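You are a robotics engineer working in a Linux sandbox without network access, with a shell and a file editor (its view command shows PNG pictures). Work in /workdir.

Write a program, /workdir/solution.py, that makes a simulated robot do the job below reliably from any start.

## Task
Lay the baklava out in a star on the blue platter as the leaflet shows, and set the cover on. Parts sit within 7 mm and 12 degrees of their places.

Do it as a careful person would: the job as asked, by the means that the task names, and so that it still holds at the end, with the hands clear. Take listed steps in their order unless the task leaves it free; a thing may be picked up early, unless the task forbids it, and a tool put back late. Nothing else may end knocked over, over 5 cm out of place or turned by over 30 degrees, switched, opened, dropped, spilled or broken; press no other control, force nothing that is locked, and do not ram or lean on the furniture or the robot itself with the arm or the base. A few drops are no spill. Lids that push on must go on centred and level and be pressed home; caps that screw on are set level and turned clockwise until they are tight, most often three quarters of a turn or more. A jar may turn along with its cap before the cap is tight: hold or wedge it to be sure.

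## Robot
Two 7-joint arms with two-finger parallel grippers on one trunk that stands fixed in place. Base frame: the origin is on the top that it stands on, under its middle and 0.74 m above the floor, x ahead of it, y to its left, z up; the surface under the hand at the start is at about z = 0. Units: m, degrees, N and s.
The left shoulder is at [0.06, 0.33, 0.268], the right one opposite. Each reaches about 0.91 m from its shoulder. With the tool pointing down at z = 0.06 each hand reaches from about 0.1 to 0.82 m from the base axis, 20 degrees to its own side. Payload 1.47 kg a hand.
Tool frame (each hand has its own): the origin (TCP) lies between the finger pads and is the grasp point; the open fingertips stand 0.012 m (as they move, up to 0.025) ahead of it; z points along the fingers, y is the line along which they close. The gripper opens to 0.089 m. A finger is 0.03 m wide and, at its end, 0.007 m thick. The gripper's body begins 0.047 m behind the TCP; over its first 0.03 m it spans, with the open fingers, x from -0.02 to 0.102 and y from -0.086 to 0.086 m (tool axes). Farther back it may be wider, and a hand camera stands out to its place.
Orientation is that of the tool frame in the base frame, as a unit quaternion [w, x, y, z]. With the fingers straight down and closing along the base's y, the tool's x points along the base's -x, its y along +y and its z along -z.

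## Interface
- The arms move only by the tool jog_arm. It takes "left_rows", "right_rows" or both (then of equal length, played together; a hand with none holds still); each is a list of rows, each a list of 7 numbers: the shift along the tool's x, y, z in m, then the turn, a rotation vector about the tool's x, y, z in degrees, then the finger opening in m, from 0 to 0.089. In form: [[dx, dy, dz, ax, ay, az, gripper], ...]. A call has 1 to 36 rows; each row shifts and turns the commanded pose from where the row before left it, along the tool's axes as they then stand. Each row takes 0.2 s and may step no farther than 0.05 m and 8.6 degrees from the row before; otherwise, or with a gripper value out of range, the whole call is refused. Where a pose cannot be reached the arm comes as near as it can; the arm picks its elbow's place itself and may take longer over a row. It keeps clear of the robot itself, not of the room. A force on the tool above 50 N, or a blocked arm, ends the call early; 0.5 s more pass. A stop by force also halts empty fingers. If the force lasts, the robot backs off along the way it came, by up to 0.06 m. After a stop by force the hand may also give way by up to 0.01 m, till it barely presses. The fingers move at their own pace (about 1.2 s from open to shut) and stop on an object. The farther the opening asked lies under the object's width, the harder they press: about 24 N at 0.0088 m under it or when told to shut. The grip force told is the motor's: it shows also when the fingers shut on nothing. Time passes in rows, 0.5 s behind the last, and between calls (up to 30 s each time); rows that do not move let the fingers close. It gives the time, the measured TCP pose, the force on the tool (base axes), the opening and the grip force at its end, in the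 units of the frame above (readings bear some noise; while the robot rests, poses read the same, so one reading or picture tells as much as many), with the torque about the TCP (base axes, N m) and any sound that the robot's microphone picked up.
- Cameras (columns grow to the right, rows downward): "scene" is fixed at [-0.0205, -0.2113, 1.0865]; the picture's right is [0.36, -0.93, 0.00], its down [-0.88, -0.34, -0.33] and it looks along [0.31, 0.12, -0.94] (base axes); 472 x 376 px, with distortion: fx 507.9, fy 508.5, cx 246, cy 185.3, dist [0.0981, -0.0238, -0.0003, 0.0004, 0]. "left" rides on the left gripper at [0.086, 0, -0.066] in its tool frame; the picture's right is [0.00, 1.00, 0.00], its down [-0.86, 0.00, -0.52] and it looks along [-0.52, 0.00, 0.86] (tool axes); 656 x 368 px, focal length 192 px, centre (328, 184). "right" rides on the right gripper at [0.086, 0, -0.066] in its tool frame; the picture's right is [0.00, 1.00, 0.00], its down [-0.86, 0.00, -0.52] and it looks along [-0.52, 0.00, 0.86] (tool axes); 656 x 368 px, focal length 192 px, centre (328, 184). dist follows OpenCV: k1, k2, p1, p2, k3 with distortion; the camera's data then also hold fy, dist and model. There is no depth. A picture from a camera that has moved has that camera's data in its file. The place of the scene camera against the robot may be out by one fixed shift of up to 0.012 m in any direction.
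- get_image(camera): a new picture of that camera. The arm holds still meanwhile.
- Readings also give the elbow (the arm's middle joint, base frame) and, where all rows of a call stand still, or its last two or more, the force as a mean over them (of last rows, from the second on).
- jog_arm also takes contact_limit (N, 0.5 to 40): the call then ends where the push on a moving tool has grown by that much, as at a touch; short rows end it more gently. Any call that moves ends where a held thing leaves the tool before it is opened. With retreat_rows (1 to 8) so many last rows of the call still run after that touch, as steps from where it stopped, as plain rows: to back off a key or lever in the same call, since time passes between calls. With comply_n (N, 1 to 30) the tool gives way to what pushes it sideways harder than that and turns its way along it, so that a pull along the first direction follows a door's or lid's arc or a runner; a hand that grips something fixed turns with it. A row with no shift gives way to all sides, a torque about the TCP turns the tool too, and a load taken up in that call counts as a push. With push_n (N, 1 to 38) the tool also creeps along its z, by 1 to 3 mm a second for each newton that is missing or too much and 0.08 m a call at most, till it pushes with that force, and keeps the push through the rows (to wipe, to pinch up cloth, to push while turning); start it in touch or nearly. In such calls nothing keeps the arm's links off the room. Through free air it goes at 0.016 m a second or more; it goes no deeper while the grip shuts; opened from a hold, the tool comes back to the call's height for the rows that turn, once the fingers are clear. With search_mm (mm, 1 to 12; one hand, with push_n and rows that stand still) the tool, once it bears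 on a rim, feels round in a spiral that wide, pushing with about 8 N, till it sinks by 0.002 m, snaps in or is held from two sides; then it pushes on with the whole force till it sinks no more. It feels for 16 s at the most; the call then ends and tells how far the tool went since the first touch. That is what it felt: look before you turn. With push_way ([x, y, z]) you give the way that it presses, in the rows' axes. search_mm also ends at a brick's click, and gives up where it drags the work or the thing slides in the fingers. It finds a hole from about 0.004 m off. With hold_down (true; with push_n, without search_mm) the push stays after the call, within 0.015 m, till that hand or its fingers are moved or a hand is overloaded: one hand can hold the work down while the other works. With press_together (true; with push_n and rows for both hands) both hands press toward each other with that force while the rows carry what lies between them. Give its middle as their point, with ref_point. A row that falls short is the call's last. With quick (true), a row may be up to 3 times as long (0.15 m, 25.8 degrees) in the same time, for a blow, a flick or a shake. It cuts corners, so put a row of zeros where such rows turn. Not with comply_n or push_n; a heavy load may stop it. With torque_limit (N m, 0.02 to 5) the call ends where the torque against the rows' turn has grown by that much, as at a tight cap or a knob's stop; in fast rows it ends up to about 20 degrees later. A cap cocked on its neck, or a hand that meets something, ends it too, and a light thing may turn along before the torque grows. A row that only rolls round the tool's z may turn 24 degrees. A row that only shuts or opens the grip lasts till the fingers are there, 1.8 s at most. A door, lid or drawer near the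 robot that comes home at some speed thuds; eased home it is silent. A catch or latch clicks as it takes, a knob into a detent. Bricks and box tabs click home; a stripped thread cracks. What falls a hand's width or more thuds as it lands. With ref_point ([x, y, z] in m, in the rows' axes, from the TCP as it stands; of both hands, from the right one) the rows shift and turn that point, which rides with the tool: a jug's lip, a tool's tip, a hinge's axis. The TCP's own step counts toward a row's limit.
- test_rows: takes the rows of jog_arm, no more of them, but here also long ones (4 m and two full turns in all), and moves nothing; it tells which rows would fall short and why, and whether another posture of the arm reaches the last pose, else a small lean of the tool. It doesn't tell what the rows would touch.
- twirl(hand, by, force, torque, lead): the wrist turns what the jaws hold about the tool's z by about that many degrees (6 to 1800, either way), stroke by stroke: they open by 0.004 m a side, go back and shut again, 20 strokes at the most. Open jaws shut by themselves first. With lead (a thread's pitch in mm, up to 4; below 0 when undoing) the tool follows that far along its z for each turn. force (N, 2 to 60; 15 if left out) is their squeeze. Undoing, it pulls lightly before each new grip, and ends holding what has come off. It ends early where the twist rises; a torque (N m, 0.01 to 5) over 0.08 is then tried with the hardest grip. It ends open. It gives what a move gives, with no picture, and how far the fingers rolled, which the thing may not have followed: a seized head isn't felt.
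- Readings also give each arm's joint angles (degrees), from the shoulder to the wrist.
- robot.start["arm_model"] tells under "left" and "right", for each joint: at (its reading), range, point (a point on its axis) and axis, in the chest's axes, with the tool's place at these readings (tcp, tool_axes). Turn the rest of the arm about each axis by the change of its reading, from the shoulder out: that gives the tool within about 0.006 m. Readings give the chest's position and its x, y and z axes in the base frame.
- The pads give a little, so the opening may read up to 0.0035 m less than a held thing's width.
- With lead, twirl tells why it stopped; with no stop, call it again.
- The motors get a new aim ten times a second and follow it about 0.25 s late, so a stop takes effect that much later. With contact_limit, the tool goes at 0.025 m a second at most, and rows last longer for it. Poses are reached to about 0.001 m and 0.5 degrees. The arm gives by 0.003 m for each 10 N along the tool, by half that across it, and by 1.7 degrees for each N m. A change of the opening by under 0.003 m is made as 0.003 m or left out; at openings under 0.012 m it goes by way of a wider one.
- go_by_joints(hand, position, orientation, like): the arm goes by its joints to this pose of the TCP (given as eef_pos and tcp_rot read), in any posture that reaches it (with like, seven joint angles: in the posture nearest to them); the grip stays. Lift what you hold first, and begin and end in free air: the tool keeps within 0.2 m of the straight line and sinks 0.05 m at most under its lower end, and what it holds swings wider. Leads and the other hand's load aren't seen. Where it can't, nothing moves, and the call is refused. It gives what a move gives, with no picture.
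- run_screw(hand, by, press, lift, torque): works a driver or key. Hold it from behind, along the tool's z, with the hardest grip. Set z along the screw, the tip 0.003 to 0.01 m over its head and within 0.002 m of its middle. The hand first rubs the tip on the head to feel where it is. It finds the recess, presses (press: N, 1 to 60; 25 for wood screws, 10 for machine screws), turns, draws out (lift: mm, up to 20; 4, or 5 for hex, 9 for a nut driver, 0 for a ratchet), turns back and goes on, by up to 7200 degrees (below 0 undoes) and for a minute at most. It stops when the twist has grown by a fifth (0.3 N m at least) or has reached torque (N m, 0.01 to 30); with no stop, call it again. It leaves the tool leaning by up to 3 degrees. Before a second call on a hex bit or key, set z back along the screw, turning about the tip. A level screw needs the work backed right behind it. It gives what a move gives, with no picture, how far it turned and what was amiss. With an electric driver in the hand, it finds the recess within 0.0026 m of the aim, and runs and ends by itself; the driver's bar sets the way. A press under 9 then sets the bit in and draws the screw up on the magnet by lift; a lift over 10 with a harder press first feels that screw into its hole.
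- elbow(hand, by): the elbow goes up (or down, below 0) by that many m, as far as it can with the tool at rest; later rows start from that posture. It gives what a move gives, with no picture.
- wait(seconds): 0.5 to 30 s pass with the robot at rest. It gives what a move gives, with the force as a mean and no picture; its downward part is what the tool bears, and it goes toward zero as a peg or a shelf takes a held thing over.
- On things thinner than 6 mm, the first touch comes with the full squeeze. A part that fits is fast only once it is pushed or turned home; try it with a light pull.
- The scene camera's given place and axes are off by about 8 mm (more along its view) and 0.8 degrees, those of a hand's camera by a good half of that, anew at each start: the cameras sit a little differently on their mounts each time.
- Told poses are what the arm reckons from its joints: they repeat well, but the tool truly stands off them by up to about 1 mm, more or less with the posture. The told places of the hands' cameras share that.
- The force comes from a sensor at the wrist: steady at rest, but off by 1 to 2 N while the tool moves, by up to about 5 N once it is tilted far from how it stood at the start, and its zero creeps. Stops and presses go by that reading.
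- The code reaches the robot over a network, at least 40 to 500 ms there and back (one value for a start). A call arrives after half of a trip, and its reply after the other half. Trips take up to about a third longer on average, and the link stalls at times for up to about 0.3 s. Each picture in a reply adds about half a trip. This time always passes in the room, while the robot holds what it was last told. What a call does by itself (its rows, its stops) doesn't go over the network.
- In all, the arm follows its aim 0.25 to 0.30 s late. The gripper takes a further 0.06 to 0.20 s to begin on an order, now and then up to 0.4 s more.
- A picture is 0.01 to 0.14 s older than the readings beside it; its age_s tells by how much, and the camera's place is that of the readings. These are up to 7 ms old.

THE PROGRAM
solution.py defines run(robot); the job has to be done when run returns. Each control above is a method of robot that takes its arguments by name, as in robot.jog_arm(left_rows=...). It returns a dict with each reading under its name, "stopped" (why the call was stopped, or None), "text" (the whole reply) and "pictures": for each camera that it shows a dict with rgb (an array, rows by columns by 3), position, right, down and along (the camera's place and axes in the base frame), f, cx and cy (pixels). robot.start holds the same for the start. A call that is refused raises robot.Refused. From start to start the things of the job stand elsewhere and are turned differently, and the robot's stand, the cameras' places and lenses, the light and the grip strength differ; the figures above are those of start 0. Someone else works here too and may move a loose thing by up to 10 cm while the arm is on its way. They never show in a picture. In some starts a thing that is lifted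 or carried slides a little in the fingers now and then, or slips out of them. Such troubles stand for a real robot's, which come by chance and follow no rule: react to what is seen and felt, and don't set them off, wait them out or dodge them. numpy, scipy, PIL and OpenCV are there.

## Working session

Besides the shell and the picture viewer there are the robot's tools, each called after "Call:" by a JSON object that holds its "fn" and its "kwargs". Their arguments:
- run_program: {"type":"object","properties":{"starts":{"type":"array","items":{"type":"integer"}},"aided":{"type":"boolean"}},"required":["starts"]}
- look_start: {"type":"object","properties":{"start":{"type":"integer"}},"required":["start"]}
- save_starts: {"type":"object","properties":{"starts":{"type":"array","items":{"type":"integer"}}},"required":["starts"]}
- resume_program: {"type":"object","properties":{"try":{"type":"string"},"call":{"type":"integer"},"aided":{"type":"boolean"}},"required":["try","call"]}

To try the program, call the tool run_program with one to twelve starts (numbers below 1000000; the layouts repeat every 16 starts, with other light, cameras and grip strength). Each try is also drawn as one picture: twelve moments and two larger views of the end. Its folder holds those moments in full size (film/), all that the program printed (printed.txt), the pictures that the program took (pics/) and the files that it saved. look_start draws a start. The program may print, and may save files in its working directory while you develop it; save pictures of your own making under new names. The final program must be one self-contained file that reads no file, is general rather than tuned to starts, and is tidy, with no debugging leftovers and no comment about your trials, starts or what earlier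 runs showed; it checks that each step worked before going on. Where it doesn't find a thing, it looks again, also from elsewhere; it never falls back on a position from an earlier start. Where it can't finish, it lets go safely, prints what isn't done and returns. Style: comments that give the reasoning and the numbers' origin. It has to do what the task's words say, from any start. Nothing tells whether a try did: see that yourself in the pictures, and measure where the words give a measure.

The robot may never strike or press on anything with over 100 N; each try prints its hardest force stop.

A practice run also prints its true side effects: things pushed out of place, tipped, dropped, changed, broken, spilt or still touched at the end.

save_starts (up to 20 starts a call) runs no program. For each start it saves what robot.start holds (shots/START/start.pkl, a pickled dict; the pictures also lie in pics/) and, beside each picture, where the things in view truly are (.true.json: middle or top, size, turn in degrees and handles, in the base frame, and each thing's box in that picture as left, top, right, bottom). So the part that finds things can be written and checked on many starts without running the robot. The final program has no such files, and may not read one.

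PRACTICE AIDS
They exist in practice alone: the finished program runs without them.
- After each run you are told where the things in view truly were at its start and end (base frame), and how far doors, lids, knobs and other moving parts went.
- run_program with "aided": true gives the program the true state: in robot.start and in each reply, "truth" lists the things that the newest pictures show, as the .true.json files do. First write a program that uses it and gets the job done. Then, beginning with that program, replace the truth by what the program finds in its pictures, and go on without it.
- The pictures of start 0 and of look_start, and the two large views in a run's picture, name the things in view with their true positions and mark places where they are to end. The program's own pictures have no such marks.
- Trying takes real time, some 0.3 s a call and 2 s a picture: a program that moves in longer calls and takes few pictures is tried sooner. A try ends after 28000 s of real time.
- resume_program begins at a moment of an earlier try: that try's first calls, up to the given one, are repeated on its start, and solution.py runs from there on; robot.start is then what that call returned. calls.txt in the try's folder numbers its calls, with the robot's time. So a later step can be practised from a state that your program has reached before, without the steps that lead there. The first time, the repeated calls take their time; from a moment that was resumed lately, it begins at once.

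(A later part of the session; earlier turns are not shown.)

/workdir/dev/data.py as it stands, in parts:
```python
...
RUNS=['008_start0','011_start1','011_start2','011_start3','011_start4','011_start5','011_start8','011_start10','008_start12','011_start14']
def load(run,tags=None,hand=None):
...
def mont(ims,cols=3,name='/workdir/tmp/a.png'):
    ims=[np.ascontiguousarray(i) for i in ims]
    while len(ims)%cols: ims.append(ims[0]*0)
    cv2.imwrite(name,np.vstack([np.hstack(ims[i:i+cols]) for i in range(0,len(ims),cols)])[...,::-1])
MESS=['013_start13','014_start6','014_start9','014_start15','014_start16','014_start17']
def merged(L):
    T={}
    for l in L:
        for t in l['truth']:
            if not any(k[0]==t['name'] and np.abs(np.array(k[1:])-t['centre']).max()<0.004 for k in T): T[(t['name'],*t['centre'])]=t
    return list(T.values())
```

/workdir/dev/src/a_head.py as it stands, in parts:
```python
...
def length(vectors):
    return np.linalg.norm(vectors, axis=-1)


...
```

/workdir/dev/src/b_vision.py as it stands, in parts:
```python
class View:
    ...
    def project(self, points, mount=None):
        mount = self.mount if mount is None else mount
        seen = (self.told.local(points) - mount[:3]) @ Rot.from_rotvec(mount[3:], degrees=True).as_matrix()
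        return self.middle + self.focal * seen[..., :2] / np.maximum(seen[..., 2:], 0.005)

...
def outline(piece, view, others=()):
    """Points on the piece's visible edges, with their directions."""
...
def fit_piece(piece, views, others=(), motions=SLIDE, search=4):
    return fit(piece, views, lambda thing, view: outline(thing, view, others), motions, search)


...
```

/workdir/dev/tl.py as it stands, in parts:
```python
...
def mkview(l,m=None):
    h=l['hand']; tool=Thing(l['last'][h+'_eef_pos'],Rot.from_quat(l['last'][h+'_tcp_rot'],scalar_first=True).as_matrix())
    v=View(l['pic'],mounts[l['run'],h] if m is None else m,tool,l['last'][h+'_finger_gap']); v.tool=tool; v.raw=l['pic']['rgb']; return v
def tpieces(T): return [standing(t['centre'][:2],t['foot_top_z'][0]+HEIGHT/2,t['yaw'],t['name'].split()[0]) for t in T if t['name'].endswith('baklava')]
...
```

View /workdir/tmp/a.png

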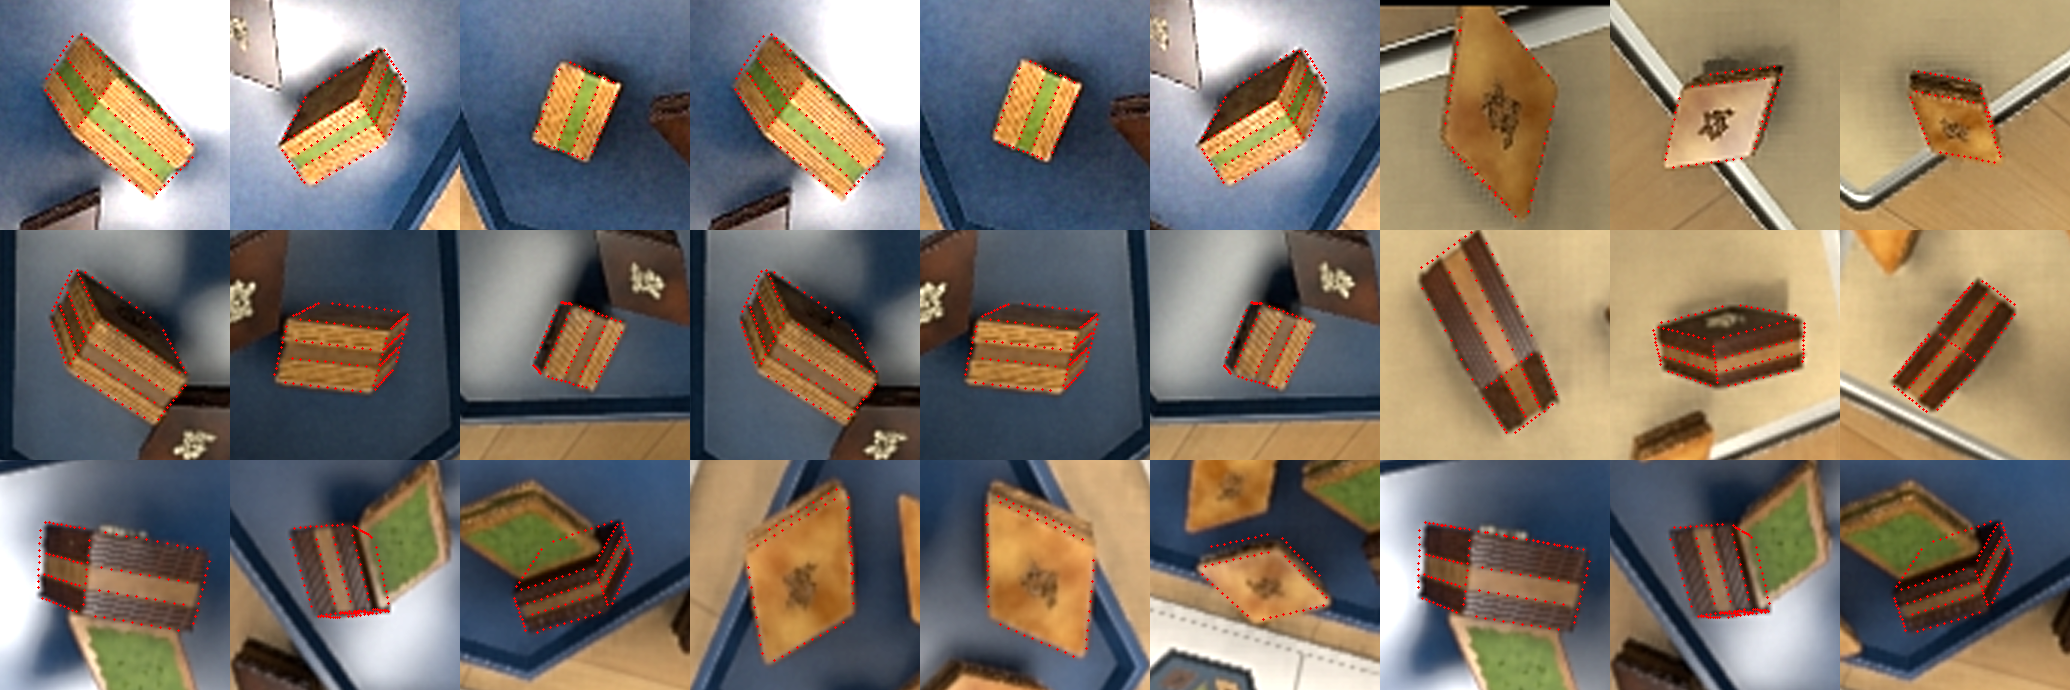

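```bash
cd /workdir/dev && cat > t9.py <<'E'
from tl import *
for r in MESS[:3]:
    L=load(r,('tray0','calib'),'left'); V=[mkview(l) for l in L]; P=tpieces(merged(L))
    for l,v in zip(L,V):
        o=[]
        for p in P:
            if len(outline(p,v,P)[0])>35 and length(v.eye-p.origin)<1.8*(v.eye-p.origin)[2]:
                g,s=fit_piece(p,[v],P); e=(g.xy-p.xy)*1e3; uv=v.project(p.origin); o.append('(%d,%d)%.1f,%.1f|%.2f'%(*uv,*e,s))
        print(r,l['tag'],l['cam']['age_s'],' '.join(o[:7]))
E
python t9.py
```

```text
013_start13 calib 0.047 (613,113)1.6,1.8|0.75 (550,111)1.1,2.0|0.76 (575,164)1.3,2.1|0.73 (519,162)1.1,1.8|0.74 (496,201)2.1,0.9|0.85 (478,233)2.0,-0.2|0.77
013_start13 calib 0.053 (284,269)1.4,2.1|0.73
013_start13 calib 0.046 (89,71)1.0,1.5|0.76 (88,0)1.0,0.5|0.74
013_start13 tray0 0.049 (233,128)-0.5,1.5|0.77 (268,173)-1.2,0.9|0.72 (295,208)-1.6,1.3|0.69 (274,104)-0.4,0.9|0.75 (305,154)-0.8,0.2|0.75 (329,194)-1.3,0.8|0.65 (321,76)0.0,-0.0|0.80
013_start13 tray0 0.055 (332,214)-0.0,1.2|0.74 (367,189)-0.6,1.1|0.73 (410,159)-1.1,1.2|0.77 (304,190)0.1,1.0|0.79 (341,161)-0.4,0.3|0.79 (385,125)-0.9,0.6|0.82 (272,162)-0.8,0.6|0.74
013_start13 tray0 0.028 (418,113)-0.2,1.6|0.76 (372,77)-0.6,1.3|0.72 (316,32)-0.7,0.9|0.63 (383,154)0.1,1.0|0.74 (340,125)-0.3,0.3|0.78 (288,90)-0.9,0.6|0.81 (356,187)-0.3,0.4|0.83
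014_start6 calib 0.028 (598,81)-2.9,-1.5|0.74 (543,138)-3.3,-1.0|0.78 (502,181)-2.9,-0.2|0.85 (469,216)-3.4,0.0|0.80
014_start6 calib 0.031 (297,272)-3.2,-0.4|0.73 (266,259)-2.3,-0.8|0.84
014_start6 calib 0.035 (56,69)-3.4,-1.3|0.67 (76,14)-3.3,-1.7|0.80
014_start6 tray0 0.028 (424,132)-0.7,-1.1|0.72 (393,83)0.8,-0.8|0.71 (352,20)1.2,-2.2|0.62 (382,163)0.1,-0.7|0.75 (348,122)0.4,-0.5|0.79 (306,71)1.1,-1.6|0.83 (346,189)-0.2,-0.1|0.83
014_start6 tray0 0.022 (315,212)-0.8,-0.8|0.76 (358,195)0.8,-0.7|0.77 (405,175)1.0,-1.2|0.76 (294,182)0.2,-0.8|0.71 (340,160)0.6,-0.3|0.79 (391,136)0.9,-1.1|0.85 (268,144)0.2,-0.5|0.69
014_start6 tray0 0.039 (234,95)-0.4,-1.1|0.82 (259,154)0.9,-0.8|0.82 (277,198)1.1,-1.7|0.75 (286,82)0.2,-1.1|0.71 (304,144)0.3,-0.4|0.69 (318,190)0.7,-1.1|0.69 (343,68)-0.0,-0.7|0.86
014_start9 calib 0.022 (628,101)-4.0,-1.4|0.82 (563,97)-2.8,-0.6|0.79 (529,152)-2.8,0.1|0.72 (503,194)-2.7,-0.1|0.88 (481,227)-3.6,1.6|0.76
014_start9 calib 0.045 
014_start9 calib 0.035 (70,74)-3.0,-0.8|0.73 (67,2)-2.9,-0.4|0.63
014_start9 tray0 0.036 (417,108)-2.0,-1.6|0.78 (368,71)-1.1,-0.9|0.81 (309,25)0.2,-0.8|0.67 (383,151)-1.8,-1.2|0.74 (337,122)-0.8,-1.0|0.78 (282,87)0.3,-0.6|0.83 (356,185)-2.5,0.2|0.82
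014_start9 tray0 0.025 (333,215)-1.7,-2.2|0.77 (369,188)-0.7,-1.3|0.77 (412,156)0.5,-1.0|0.80 (304,191)-1.2,-1.8|0.75 (340,160)-0.4,-1.2|0.79 (385,122)0.8,-0.9|0.80 (270,164)-2.0,-0.1|0.77
014_start9 tray0 0.025 (228,129)-1.6,-1.8|0.83 (265,174)-0.8,-1.4|0.74 (294,210)0.2,-1.1|0.69 (269,102)-1.3,-1.9|0.79 (303,154)-0.2,-1.5|0.76 (329,194)0.9,-1.1|0.71 (316,73)-0.9,-0.8|0.82
```

```bash
cd /workdir/dev && python -c "
from data import *
ims=[]
for r in MESS[:2]: ims+=[l['pic']['rgb'] for l in load(r,['cover'])]
for r in RUNS[1:3]: ims+=[l['pic']['rgb'] for l in load(r,['coverwide','coverhover','covergrip','coverlift','coverover','coverdone'])]
mont(ims)
"
```

```text
(no output)
```

View /workdir/tmp/a.png

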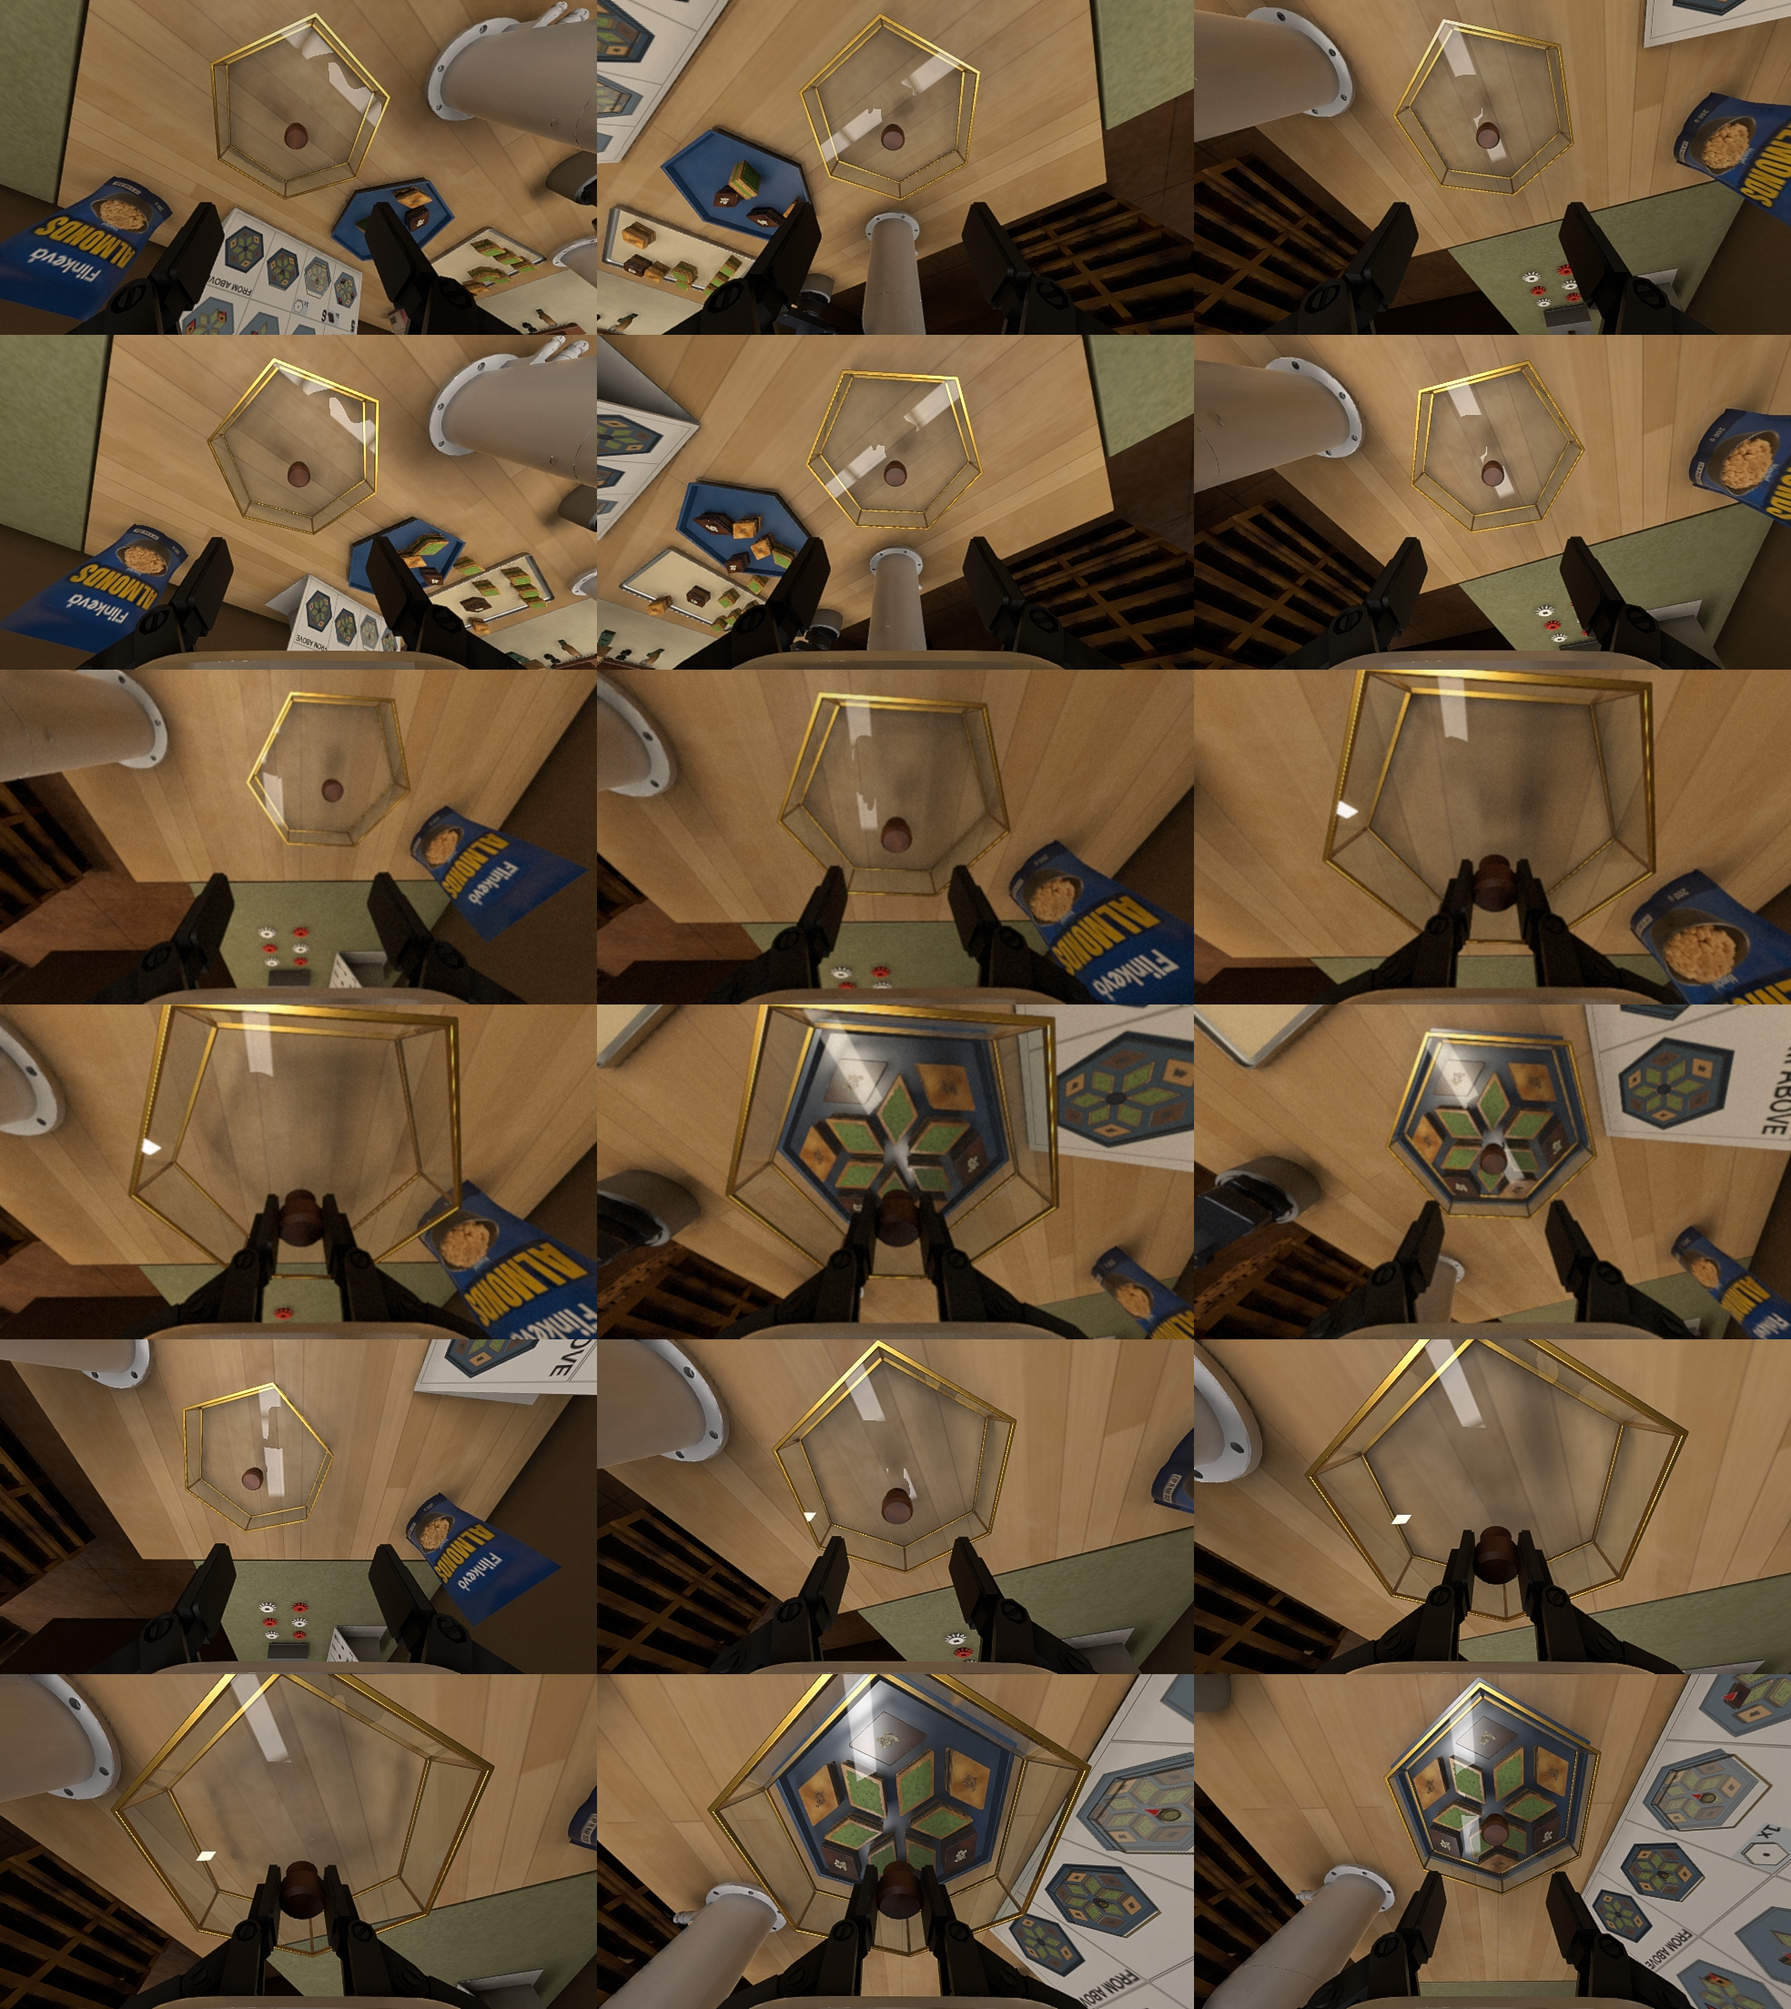

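```bash
cd /workdir/dev; ls -la . src; cat src/a_head.py
```

```text
.:
total 156
drwxr-xr-x 3 agent agent  4096 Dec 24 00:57 .
drwxr-xr-x 8 agent agent  4096 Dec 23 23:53 ..
-rw-r--r-- 1 agent agent 11105 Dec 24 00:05 aided1.py
-rw-r--r-- 1 agent agent 11763 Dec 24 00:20 aided2.py
-rw-r--r-- 1 agent agent  2407 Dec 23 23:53 base.py
-rw-r--r-- 1 agent agent  1410 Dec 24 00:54 data.py
-rw-r--r-- 1 agent agent   973 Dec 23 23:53 e1.py
-rw-r--r-- 1 agent agent  1904 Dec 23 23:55 e2.py
-rw-r--r-- 1 agent agent  1253 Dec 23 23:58 e3.py
-rw-r--r-- 1 agent agent  2092 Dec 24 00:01 e4.py
-rw-r--r-- 1 agent agent  1197 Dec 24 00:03 e5.py
-rw-r--r-- 1 agent agent  1116 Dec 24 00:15 e6.py
-rw-r--r-- 1 agent agent  1607 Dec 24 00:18 e7.py
-rw-r--r-- 1 agent agent  1266 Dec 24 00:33 e8.py
-rw-r--r-- 1 agent agent   409 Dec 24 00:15 hist.py
-rw-r--r-- 1 agent agent  1008 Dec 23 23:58 kin.py
-rw-r--r-- 1 agent agent  1115 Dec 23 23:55 leaf.py
-rw-r--r-- 1 agent agent  6213 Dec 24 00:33 lib2.py
-rw-r--r-- 1 agent agent  3759 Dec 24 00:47 mess.py
-rw-r--r-- 1 agent agent   486 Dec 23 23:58 mont.py
-rw-r--r-- 1 agent agent  3015 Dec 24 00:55 mounts.pkl
drwxr-xr-x 2 agent agent  4096 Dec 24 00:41 src
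-rw-r--r-- 1 agent agent   568 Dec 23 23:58 t1.py
-rw-r--r-- 1 agent agent   668 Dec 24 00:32 t2.py
-rw-r--r-- 1 agent agent  1091 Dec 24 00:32 t3.py
-rw-r--r-- 1 agent agent  1173 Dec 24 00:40 t4.py
-rw-r--r-- 1 agent agent  1254 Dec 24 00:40 t5.py
-rw-r--r-- 1 agent agent  1037 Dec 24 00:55 t6.py
-rw-r--r-- 1 agent agent  1141 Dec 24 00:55 t7.py
-rw-r--r-- 1 agent agent  1341 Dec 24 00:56 t8.py
-rw-r--r-- 1 agent agent   462 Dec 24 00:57 t9.py
-rw-r--r-- 1 agent agent  1254 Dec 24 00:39 tl.py
-rw-r--r-- 1 agent agent  2617 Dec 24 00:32 v0.py
-rw-r--r-- 1 agent agent  1471 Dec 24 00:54 zlog.py

src:
total 32
drwxr-xr-x 2 agent agent  4096 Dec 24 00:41 .
drwxr-xr-x 3 agent agent  4096 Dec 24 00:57 ..
-rw-r--r-- 1 agent agent  3296 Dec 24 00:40 a_head.py
-rw-r--r-- 1 agent agent 13057 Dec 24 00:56 b_vision.py
-rw-r--r-- 1 agent agent  3503 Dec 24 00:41 c_arm.py
import itertools

import cv2
import numpy as np
from scipy.ndimage import gaussian_filter1d, maximum_filter, maximum_filter1d
from scipy.optimize import least_squares
from scipy.spatial.transform import Rotation as Rot

UP = np.array([0.0, 0.0, 1.0])


def unit(degrees):
    return np.stack([np.cos(np.radians(degrees)), np.sin(np.radians(degrees))], -1)


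def bearing(vector):
    return np.degrees(np.arctan2(vector[1], vector[0]))


def wrap(degrees, period=360):
    return (degrees + period / 2) % period - period / 2


def length(vectors):
    return np.linalg.norm(vectors, axis=-1)


def turned(order, angles):
    return Rot.from_euler(order, angles, degrees=True).as_matrix()


def raised(points, z):
    """Points of the plane, put at the height z."""
    return np.concatenate([points, np.zeros_like(points[..., :1]) + z], -1)


def along(starts, ends, count, margin=0.0):
    """count points on each line from start to end, and the line's direction at each."""
    share = np.linspace(margin, 1 - margin, count)[:, None]
    way = (ends - starts)[:, None]
    points = starts[:, None] + share * way
    return points.reshape(-1, starts.shape[1]), np.repeat(way[:, 0] / length(way), count, 0)


def hexagon(apothem):
    return apothem / np.cos(np.pi / 6) * unit(60 * np.arange(6))


def outside(points, polygon):
    """Distance of each point from a convex, counter-clockwise polygon; below 0 inside it."""
    side = np.roll(polygon, -1, 0) - polygon
    rel = points[..., None, :2] - polygon
    share = np.clip((rel * side).sum(-1) / (side ** 2).sum(-1), 0, 1)
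    distance = length(rel - share[..., None] * side).min(-1)
    within = (side[:, 0] * rel[..., 1] >= side[:, 1] * rel[..., 0]).all(-1)
    return np.where(within, -distance, distance)


class Thing:
    """A rigid thing's place: its own origin and axes in the base frame."""

    def __init__(self, origin, axes, kind=None):
        self.origin, self.axes, self.kind = np.array(origin, float), axes, kind

    @property
    def xy(self):
        return self.origin[:2]

    @property
    def yaw(self):
        return bearing(self.axes[:, 0])

    @property
    def tilt(self):
        return np.degrees(np.arccos(np.clip(self.axes[2, 2], -1, 1)))

    def world(self, points):
        return self.origin + points @ self.axes.T

    def local(self, points):
        return (points - self.origin) @ self.axes

    def flat(self, polygon):
        return self.world(raised(polygon, 0))[:, :2]

    def moved(self, twist):
        """The thing shifted by twist[:3] (m) and turned about its origin by twist[3:] (degrees)."""
        turn = Rot.from_rotvec(twist[3:], degrees=True).as_matrix()
        return Thing(self.origin + twist[:3], turn @ self.axes, self.kind)


def standing(xy, z, yaw, kind=None):
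    return Thing([*xy, z], turned('z', yaw), kind)


WIDTH = 0.0348
RHOMBUS = WIDTH * np.array([[1, 0], [0, 3 ** -0.5], [-1, 0], [0, -3 ** -0.5]])
HEIGHT = 0.025
CORNERS = np.vstack([raised(RHOMBUS, HEIGHT / 2), raised(0.96 * RHOMBUS, -HEIGHT / 2)])
NORMALS = np.vstack([raised(unit(np.array([60, 120, 240, 300])), 0), UP, -UP])
DEPTHS = (CORNERS @ NORMALS.T).max(0)
EDGES = np.array([edge for i, j in enumerate((1, 2, 3, 0))
                  for edge in ((i, j, i, 4), (i + 4, j + 4, i, 5), (j, j + 4, i, j))])
```

```bash
cd /workdir/dev; cat src/b_vision.py
```

```text
class View:
    """A hand camera's picture, with what is needed to compare it with a model."""

    def __init__(self, picture, mount, tool, gap):
        self.told = Thing(picture['position'], Rot.from_matrix(np.column_stack(
            [picture['right'], picture['down'], picture['along']])).as_matrix())
        self.mount, self.focal = mount, picture['f']
        self.middle = np.array([picture['cx'], picture['cy']]) - 0.5
        self.rgb = cv2.GaussianBlur(np.float32(picture['rgb']), (0, 0), 0.8)
        self.edges = edge_field(self.rgb)
        self.free = np.zeros(self.rgb.shape[:2], np.float32)
        self.free[3:-36, 3:-3] = 1
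        for side in (1, -1):
            for wide, tip in ((0.016, 0.026), (0.05, -0.022)):
                box = itertools.product((-0.017, 0.017), side * (gap / 2 + np.array([-0.001, wide])), (-0.06, tip))
                hull = cv2.convexHull(np.int32(self.project(tool.world(np.array(list(box))))))
                cv2.fillConvexPoly(self.free, hull, 0)

    @property
    def eye(self):
        return self.told.world(self.mount[:3])

    def project(self, points, mount=None):
        mount = self.mount if mount is None else mount
        seen = (self.told.local(points) - mount[:3]) @ Rot.from_rotvec(mount[3:], degrees=True).as_matrix()
        return self.middle + self.focal * seen[..., :2] / np.maximum(seen[..., 2:], 0.005)

    def across(self, points, directions):
        """Where these points of lines show, and the picture's direction across each line."""
        pixels = self.project(points)
        way = self.project(points + 0.001 * directions) - pixels
        return pixels, way[:, ::-1] * [-1, 1] / (length(way)[:, None] + 1e-9)

    def edge_profile(self, pixels, normals, offsets):
        """How strong an edge with that normal is at each offset (px) along the normal."""
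        field = sample(self.edges, pixels[:, None] + offsets[:, None] * normals[:, None])
        x, y = normals.T[..., None]
        return np.maximum(field[..., 0] * (x * x - y * y) + field[..., 1] * 2 * x * y, 0)

    def shows(self, points):
        return sample(self.free, self.project(points)[None])[0] > 0.99


def edge_field(rgb):
    light = cv2.GaussianBlur(rgb.mean(2), (0, 0), 4)[..., None] + 15
    mixed = rgb @ np.float32([[0.33, 0.8, -0.6], [0.33, 0, 1.2], [0.33, -0.8, -0.6]])
    gx, gy = (cv2.Sobel(mixed, -1, *way, scale=1 / 8) / light for way in ((1, 0), (0, 1)))
    strength = np.sqrt((gx ** 2 + gy ** 2).sum(2, keepdims=True)) + 1e-6
    return np.dstack([(gx ** 2 - gy ** 2).sum(2), (2 * gx * gy).sum(2)]) / strength


def sample(image, pixels):
    return cv2.remap(image, np.float32(pixels), None, cv2.INTER_LINEAR)


def hidden(view, points, pieces):
    """Which of the points lie behind one of the pieces (each sight line is cut by its six faces)."""
    behind = np.zeros(len(points), bool)
    for piece in pieces:
        near = piece.local(view.eye) @ NORMALS.T - DEPTHS - 0.001
        far = piece.local(points) @ NORMALS.T - DEPTHS - 0.001
        cut = near / (near - far + 1e-12)
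        behind |= np.where(near > far, cut, 0).max(1) < np.where(near > far, 1, cut).min(1)
    return behind


def outline(piece, view, others=()):
    """Points on the piece's visible edges, with their directions."""
    facing = piece.local(view.eye) @ NORMALS.T > DEPTHS
    lying = piece.tilt > 55
    ends = CORNERS[EDGES[facing[EDGES[:, 2:]].any(1) & (lying | (EDGES[:, 3] > 3)), :2]]
    rim = CORNERS[EDGES[::3, :2]]
    if lying:
        ends = np.vstack([ends, *(rim[facing[:4]] * [0.96, 0.96, level] for level in FILLING)])
    elif piece.kind == 'pistachio':
        ends = np.vstack([ends, rim * [0.78, 0.78, 1]])
    points, directions = along(piece.world(ends[:, 0]), piece.world(ends[:, 1]), 10, 0.12)
    seen = view.shows(points) & ~hidden(view, points, neighbours(piece, others))
    return points[seen], directions[seen]


def neighbours(piece, pieces):
    return [other for other in pieces if 0.015 < length(other.origin - piece.origin) < 0.1]


FILLING = (-0.35, 0.2)
ANY_WAY = np.diag([0.001, 0.001, 0.001, 2.5, 2.5, 2.5])
SLIDE, ROCK = ANY_WAY[[0, 1, 5]], ANY_WAY[[2, 3, 4]]
FAINT = 0.04


def measure(thing, views, lines, motions, offsets):
    profiles, slopes = [np.zeros((0, len(offsets)))], [np.zeros((0, len(motions)))]
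    for view in views:
        points, directions = lines(thing, view)
        if len(points):
            pixels, normals = view.across(points, directions)
            own = thing.local(points)
            profiles.append(view.edge_profile(pixels, normals, offsets))
            slopes.append(np.column_stack([((view.project(thing.moved(motion).world(own)) - pixels) * normals).sum(1)
                                           for motion in motions]))
    profile = np.vstack(profiles)
    return profile ** 2 / (maximum_filter1d(profile, 7, axis=1) ** 2 + FAINT ** 2), np.vstack(slopes)


def fit(thing, views, lines, motions=SLIDE, search=5):
    offsets = np.arange(-20, 20.1, 0.5)
    if search:
        profile, slope = measure(thing, views, lines, motions, offsets)
        steps = np.array(list(itertools.product(np.arange(-search, search + 0.1, 1), repeat=len(motions))))
        index = np.clip(np.rint(2 * steps @ slope.T).astype(int) + 40, 0, 80)
        thing = thing.moved(steps[profile[np.arange(len(profile)), index].sum(1).argmax()] @ motions)
    profile, slope = measure(thing, views, lines, motions, offsets)
    step = np.zeros(len(motions))
    for width in np.geomspace(1.5, 0.7, 20):
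        weight = profile * np.exp(-0.5 * ((offsets - (slope @ step)[:, None]) / width) ** 2)
        total = weight.sum(1)
        step = np.linalg.solve(slope.T @ (slope * total[:, None]) + np.eye(len(step)), slope.T @ (weight @ offsets))
    index = np.clip(np.rint(2 * slope @ step).astype(int) + 40, 0, 80)
    return thing.moved(step @ motions), profile[np.arange(len(profile)), index].sum() / max(len(profile), 35)


def scan(views, z, polygon, yaws, cell, count):
    eyes = np.array([view.eye[:2] for view in views])
    xs, ys = (np.arange(low, high, cell) for low, high in zip(eyes.min(0) - 0.22, eyes.max(0) + 0.22))
    grid = raised(np.dstack(np.meshgrid(xs, ys)), z)
    field, seen = 0, 0
    for view in views:
        pixels = view.project(grid)
        valid = (sample(view.free, pixels) > 0.99) & (length(grid - view.eye) < 1.7 * (view.eye[2] - z))
        edges = edge_field(cv2.GaussianBlur(sample(view.rgb, pixels), (0, 0), 0.6))
        field = field + edges * (valid / (length(edges) + 0.04))[..., None]
        seen = seen + valid
    field = np.float32(field / np.maximum(seen, 2)[..., None])
    half = int(length(polygon).max() / cell) + 2
    scores = []
    for yaw in yaws:
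        corners = standing([0, 0], 0, yaw).flat(polygon)
        points, ways = along(corners, np.roll(corners, -1, 0), 60, 0.1)
        kernel = np.zeros((2 * half + 1, 2 * half + 1, 2), np.float32)
        column, row = (np.rint(points / cell).astype(int) + half).T
        np.add.at(kernel, (row, column), -unit(2 * bearing(ways.T)) / len(points))
        scores.append(sum(cv2.filter2D(field[..., i], -1, kernel[..., i], borderType=cv2.BORDER_CONSTANT)
                          for i in (0, 1)))
    scores = np.array(scores)
    peaks = np.argwhere((scores == maximum_filter(scores, 7, mode='wrap')) & (scores > 0.15))
    peaks = sorted(map(tuple, peaks), key=lambda peak: -scores[peak])[:count]
    out = [standing(grid[row, column, :2], z, yaws[k]) for k, row, column in peaks]
    for o, p in zip(out, peaks): o.sc = scores[p]
    return out


PLATTER, PLATTER_FLOOR, PLATTER_RIM = hexagon(0.1185), 0.007, 0.018
TRAY, TRAY_FLOOR, TRAY_RIM = np.array([[1, 1], [-1, 1], [-1, -1], [1, -1]]) * [0.135, 0.15], 0.004, 0.012


def rim_marks(platter, view, pieces, reach):
    own, ways = along(raised(PLATTER, PLATTER_RIM), raised(np.roll(PLATTER, -1, 0), PLATTER_RIM), 20, 0.06)
    points = platter.world(own)
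    pixels, normals = view.across(points, ways @ platter.axes.T)
    offsets = np.arange(-reach, reach + 0.1, 0.25)
    colour = sample(view.rgb, pixels[:, None] + offsets[:, None] * normals[:, None])
    rise = 4 * gaussian_filter1d(colour[..., 0] - colour[..., 2], 3, axis=1, order=1)
    best = offsets[rise.argmax(1)]
    seen = view.shows(points) & ~hidden(view, points, pieces)
    good = seen & (rise.max(1) > 0.1 * colour[..., 0].max(1)) & (abs(best) < reach - 1)
    return own[good], (pixels + best[:, None] * normals)[good], normals[good], seen.sum()


def fit_platter(platter, views, pieces=(), calibrate=False):
    mount = views[0].mount
    for reach in (14, 5):
        marks = [rim_marks(platter, view, pieces, reach) for view in views]

        def misses(x):
            moved, trial = platter.moved(x[:3] @ SLIDE), x[3:] * MOUNT_PLAY if calibrate else None
            return np.concatenate([((view.project(moved.world(own), trial) - pixels) * normals).sum(1)
                                   for view, (own, pixels, normals, _) in zip(views, marks)])

        x = least_squares(lambda x: np.r_[misses(x), 0.05 * x[:3], 0.5 * x[3:]],
                          np.r_[0, 0, 0, mount / MOUNT_PLAY if calibrate else []], loss='soft_l1', f_scale=0.3).x
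        share = (abs(misses(x)) < 1.5).sum() / max(sum(mark[3] for mark in marks), 50)
        platter = platter.moved(x[:3] @ SLIDE)
        if calibrate:
            mount[:] = x[3:] * MOUNT_PLAY
    return platter, share


MOUNT_PLAY = np.array([0.005, 0.005, 0.005, 0.5, 0.5, 0.5])


def tray_lines(tray, view):
    corners = tray.world(raised(TRAY, TRAY_RIM))
    points, directions = along(corners, np.roll(corners, -1, 0), 16, 0.08)
    seen = view.shows(points)
    return points[seen], directions[seen]


def garnish(piece, views, others=(), face=1):
    rings = [along(share * RHOMBUS, share * np.roll(RHOMBUS, -1, 0), 5, 0.1)[0] for share in (0.13, 0.55, 0.89)]
    points = piece.world(raised(np.vstack(rings), face * HEIGHT / 2))
    signs = []
    for view in views:
        sight = piece.local(view.eye)
        seen = view.shows(points) & ~hidden(view, points, neighbours(piece, others))
        if face * sight[2] > 0.45 * length(sight) and seen.mean() > 0.85:
            middle, field, border = np.log(sample(view.rgb, view.project(points).reshape(3, -1, 2)) + 5)
            greener = (np.median(field, 0) - np.median(border, 0)) @ [-1, 1, 0]
            lighter = middle[:, 1].mean() - np.median(field[:, 1])
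            signs.append([greener / 0.35, -lighter / 0.4, lighter / 0.9])
    sign = np.median(signs, 0) if signs else np.zeros(3)
    return KINDS[sign.argmax()], sign.max()


KINDS = ('pistachio', 'walnut', 'chocolate')


def overlap(piece, other):
    points = other.local(piece.world(np.vstack([share * CORNERS for share in (0, 0.35, 0.7)])))
    return (points @ NORMALS.T < DEPTHS).all(1).any()


def fit_piece(piece, views, others=(), motions=SLIDE, search=4):
    return fit(piece, views, lambda thing, view: outline(thing, view, others), motions, search)


def settle(guess, views, floor, others):
    views = [view for view in views if length(view.eye - guess.origin) < 1.7 * (view.eye - guess.origin)[2]]
    if guess.tilt > 55:
        guess.origin[2] = floor(guess.xy) + WIDTH / 2
        return fit_piece(guess, views, others, search=6)
    flat = standing(guess.xy, floor(guess.xy) + HEIGHT / 2, guess.yaw)
    piece = flat if guess.origin[2] < 0.022 else guess
    piece.kind = garnish(piece, views, others)[0]
    level, level_score = piece, score = fit_piece(piece, views, others)
    if score < 0.3:
        return piece, 0
    for motions, search in ((ROCK, 5), (SLIDE, 2), (ROCK, 5), (ANY_WAY, 0)):
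        piece, score = fit_piece(piece, views, others, motions, search)
    if level.origin[2] < 0.022 and score < level_score + 0.06:
        piece, score = level, level_score
    piece.kind, sign = garnish(piece, views, others)
    piece.sign = sign
    return piece, score * (sign > 0.4)


def find_pieces(views, floor):
    guesses = [top.moved([0, 0, -HEIGHT / 2, 0, 0, 0]) for z, count in ((0.029, 24), (0.041, 12), (0.056, 4))
               for top in scan(views, z, RHOMBUS, np.arange(0, 180, 6), 0.002, count)]
    side = np.array([[1, 1], [-1, 1], [-1, -1], [1, -1]]) * [0.019, HEIGHT / 2]
    for top in scan(views, 0.04, side, np.arange(0, 180, 6), 0.002, 30):
        for yaw in (top.yaw, top.yaw + 180):
            guesses.append(Thing([*top.xy + 0.01 * unit(yaw), 0.022], turned('ZXZ', [yaw, 90, -30])))
    found = []
    for enough in (0.62, 0.55):
        for guess in guesses:
            if len(found) < 12 and all(length(guess.origin - other.origin) > 0.02 for other in found):
                piece, score = settle(guess, views, floor, found)
                piece.score = score
                if not any(overlap(piece, other) for other in found):
                    if score > enough:
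                        found.append(piece)
                    elif score>0.45: print('      rejected',piece.origin.round(3),round(piece.tilt),round(score,2))
    return found
```

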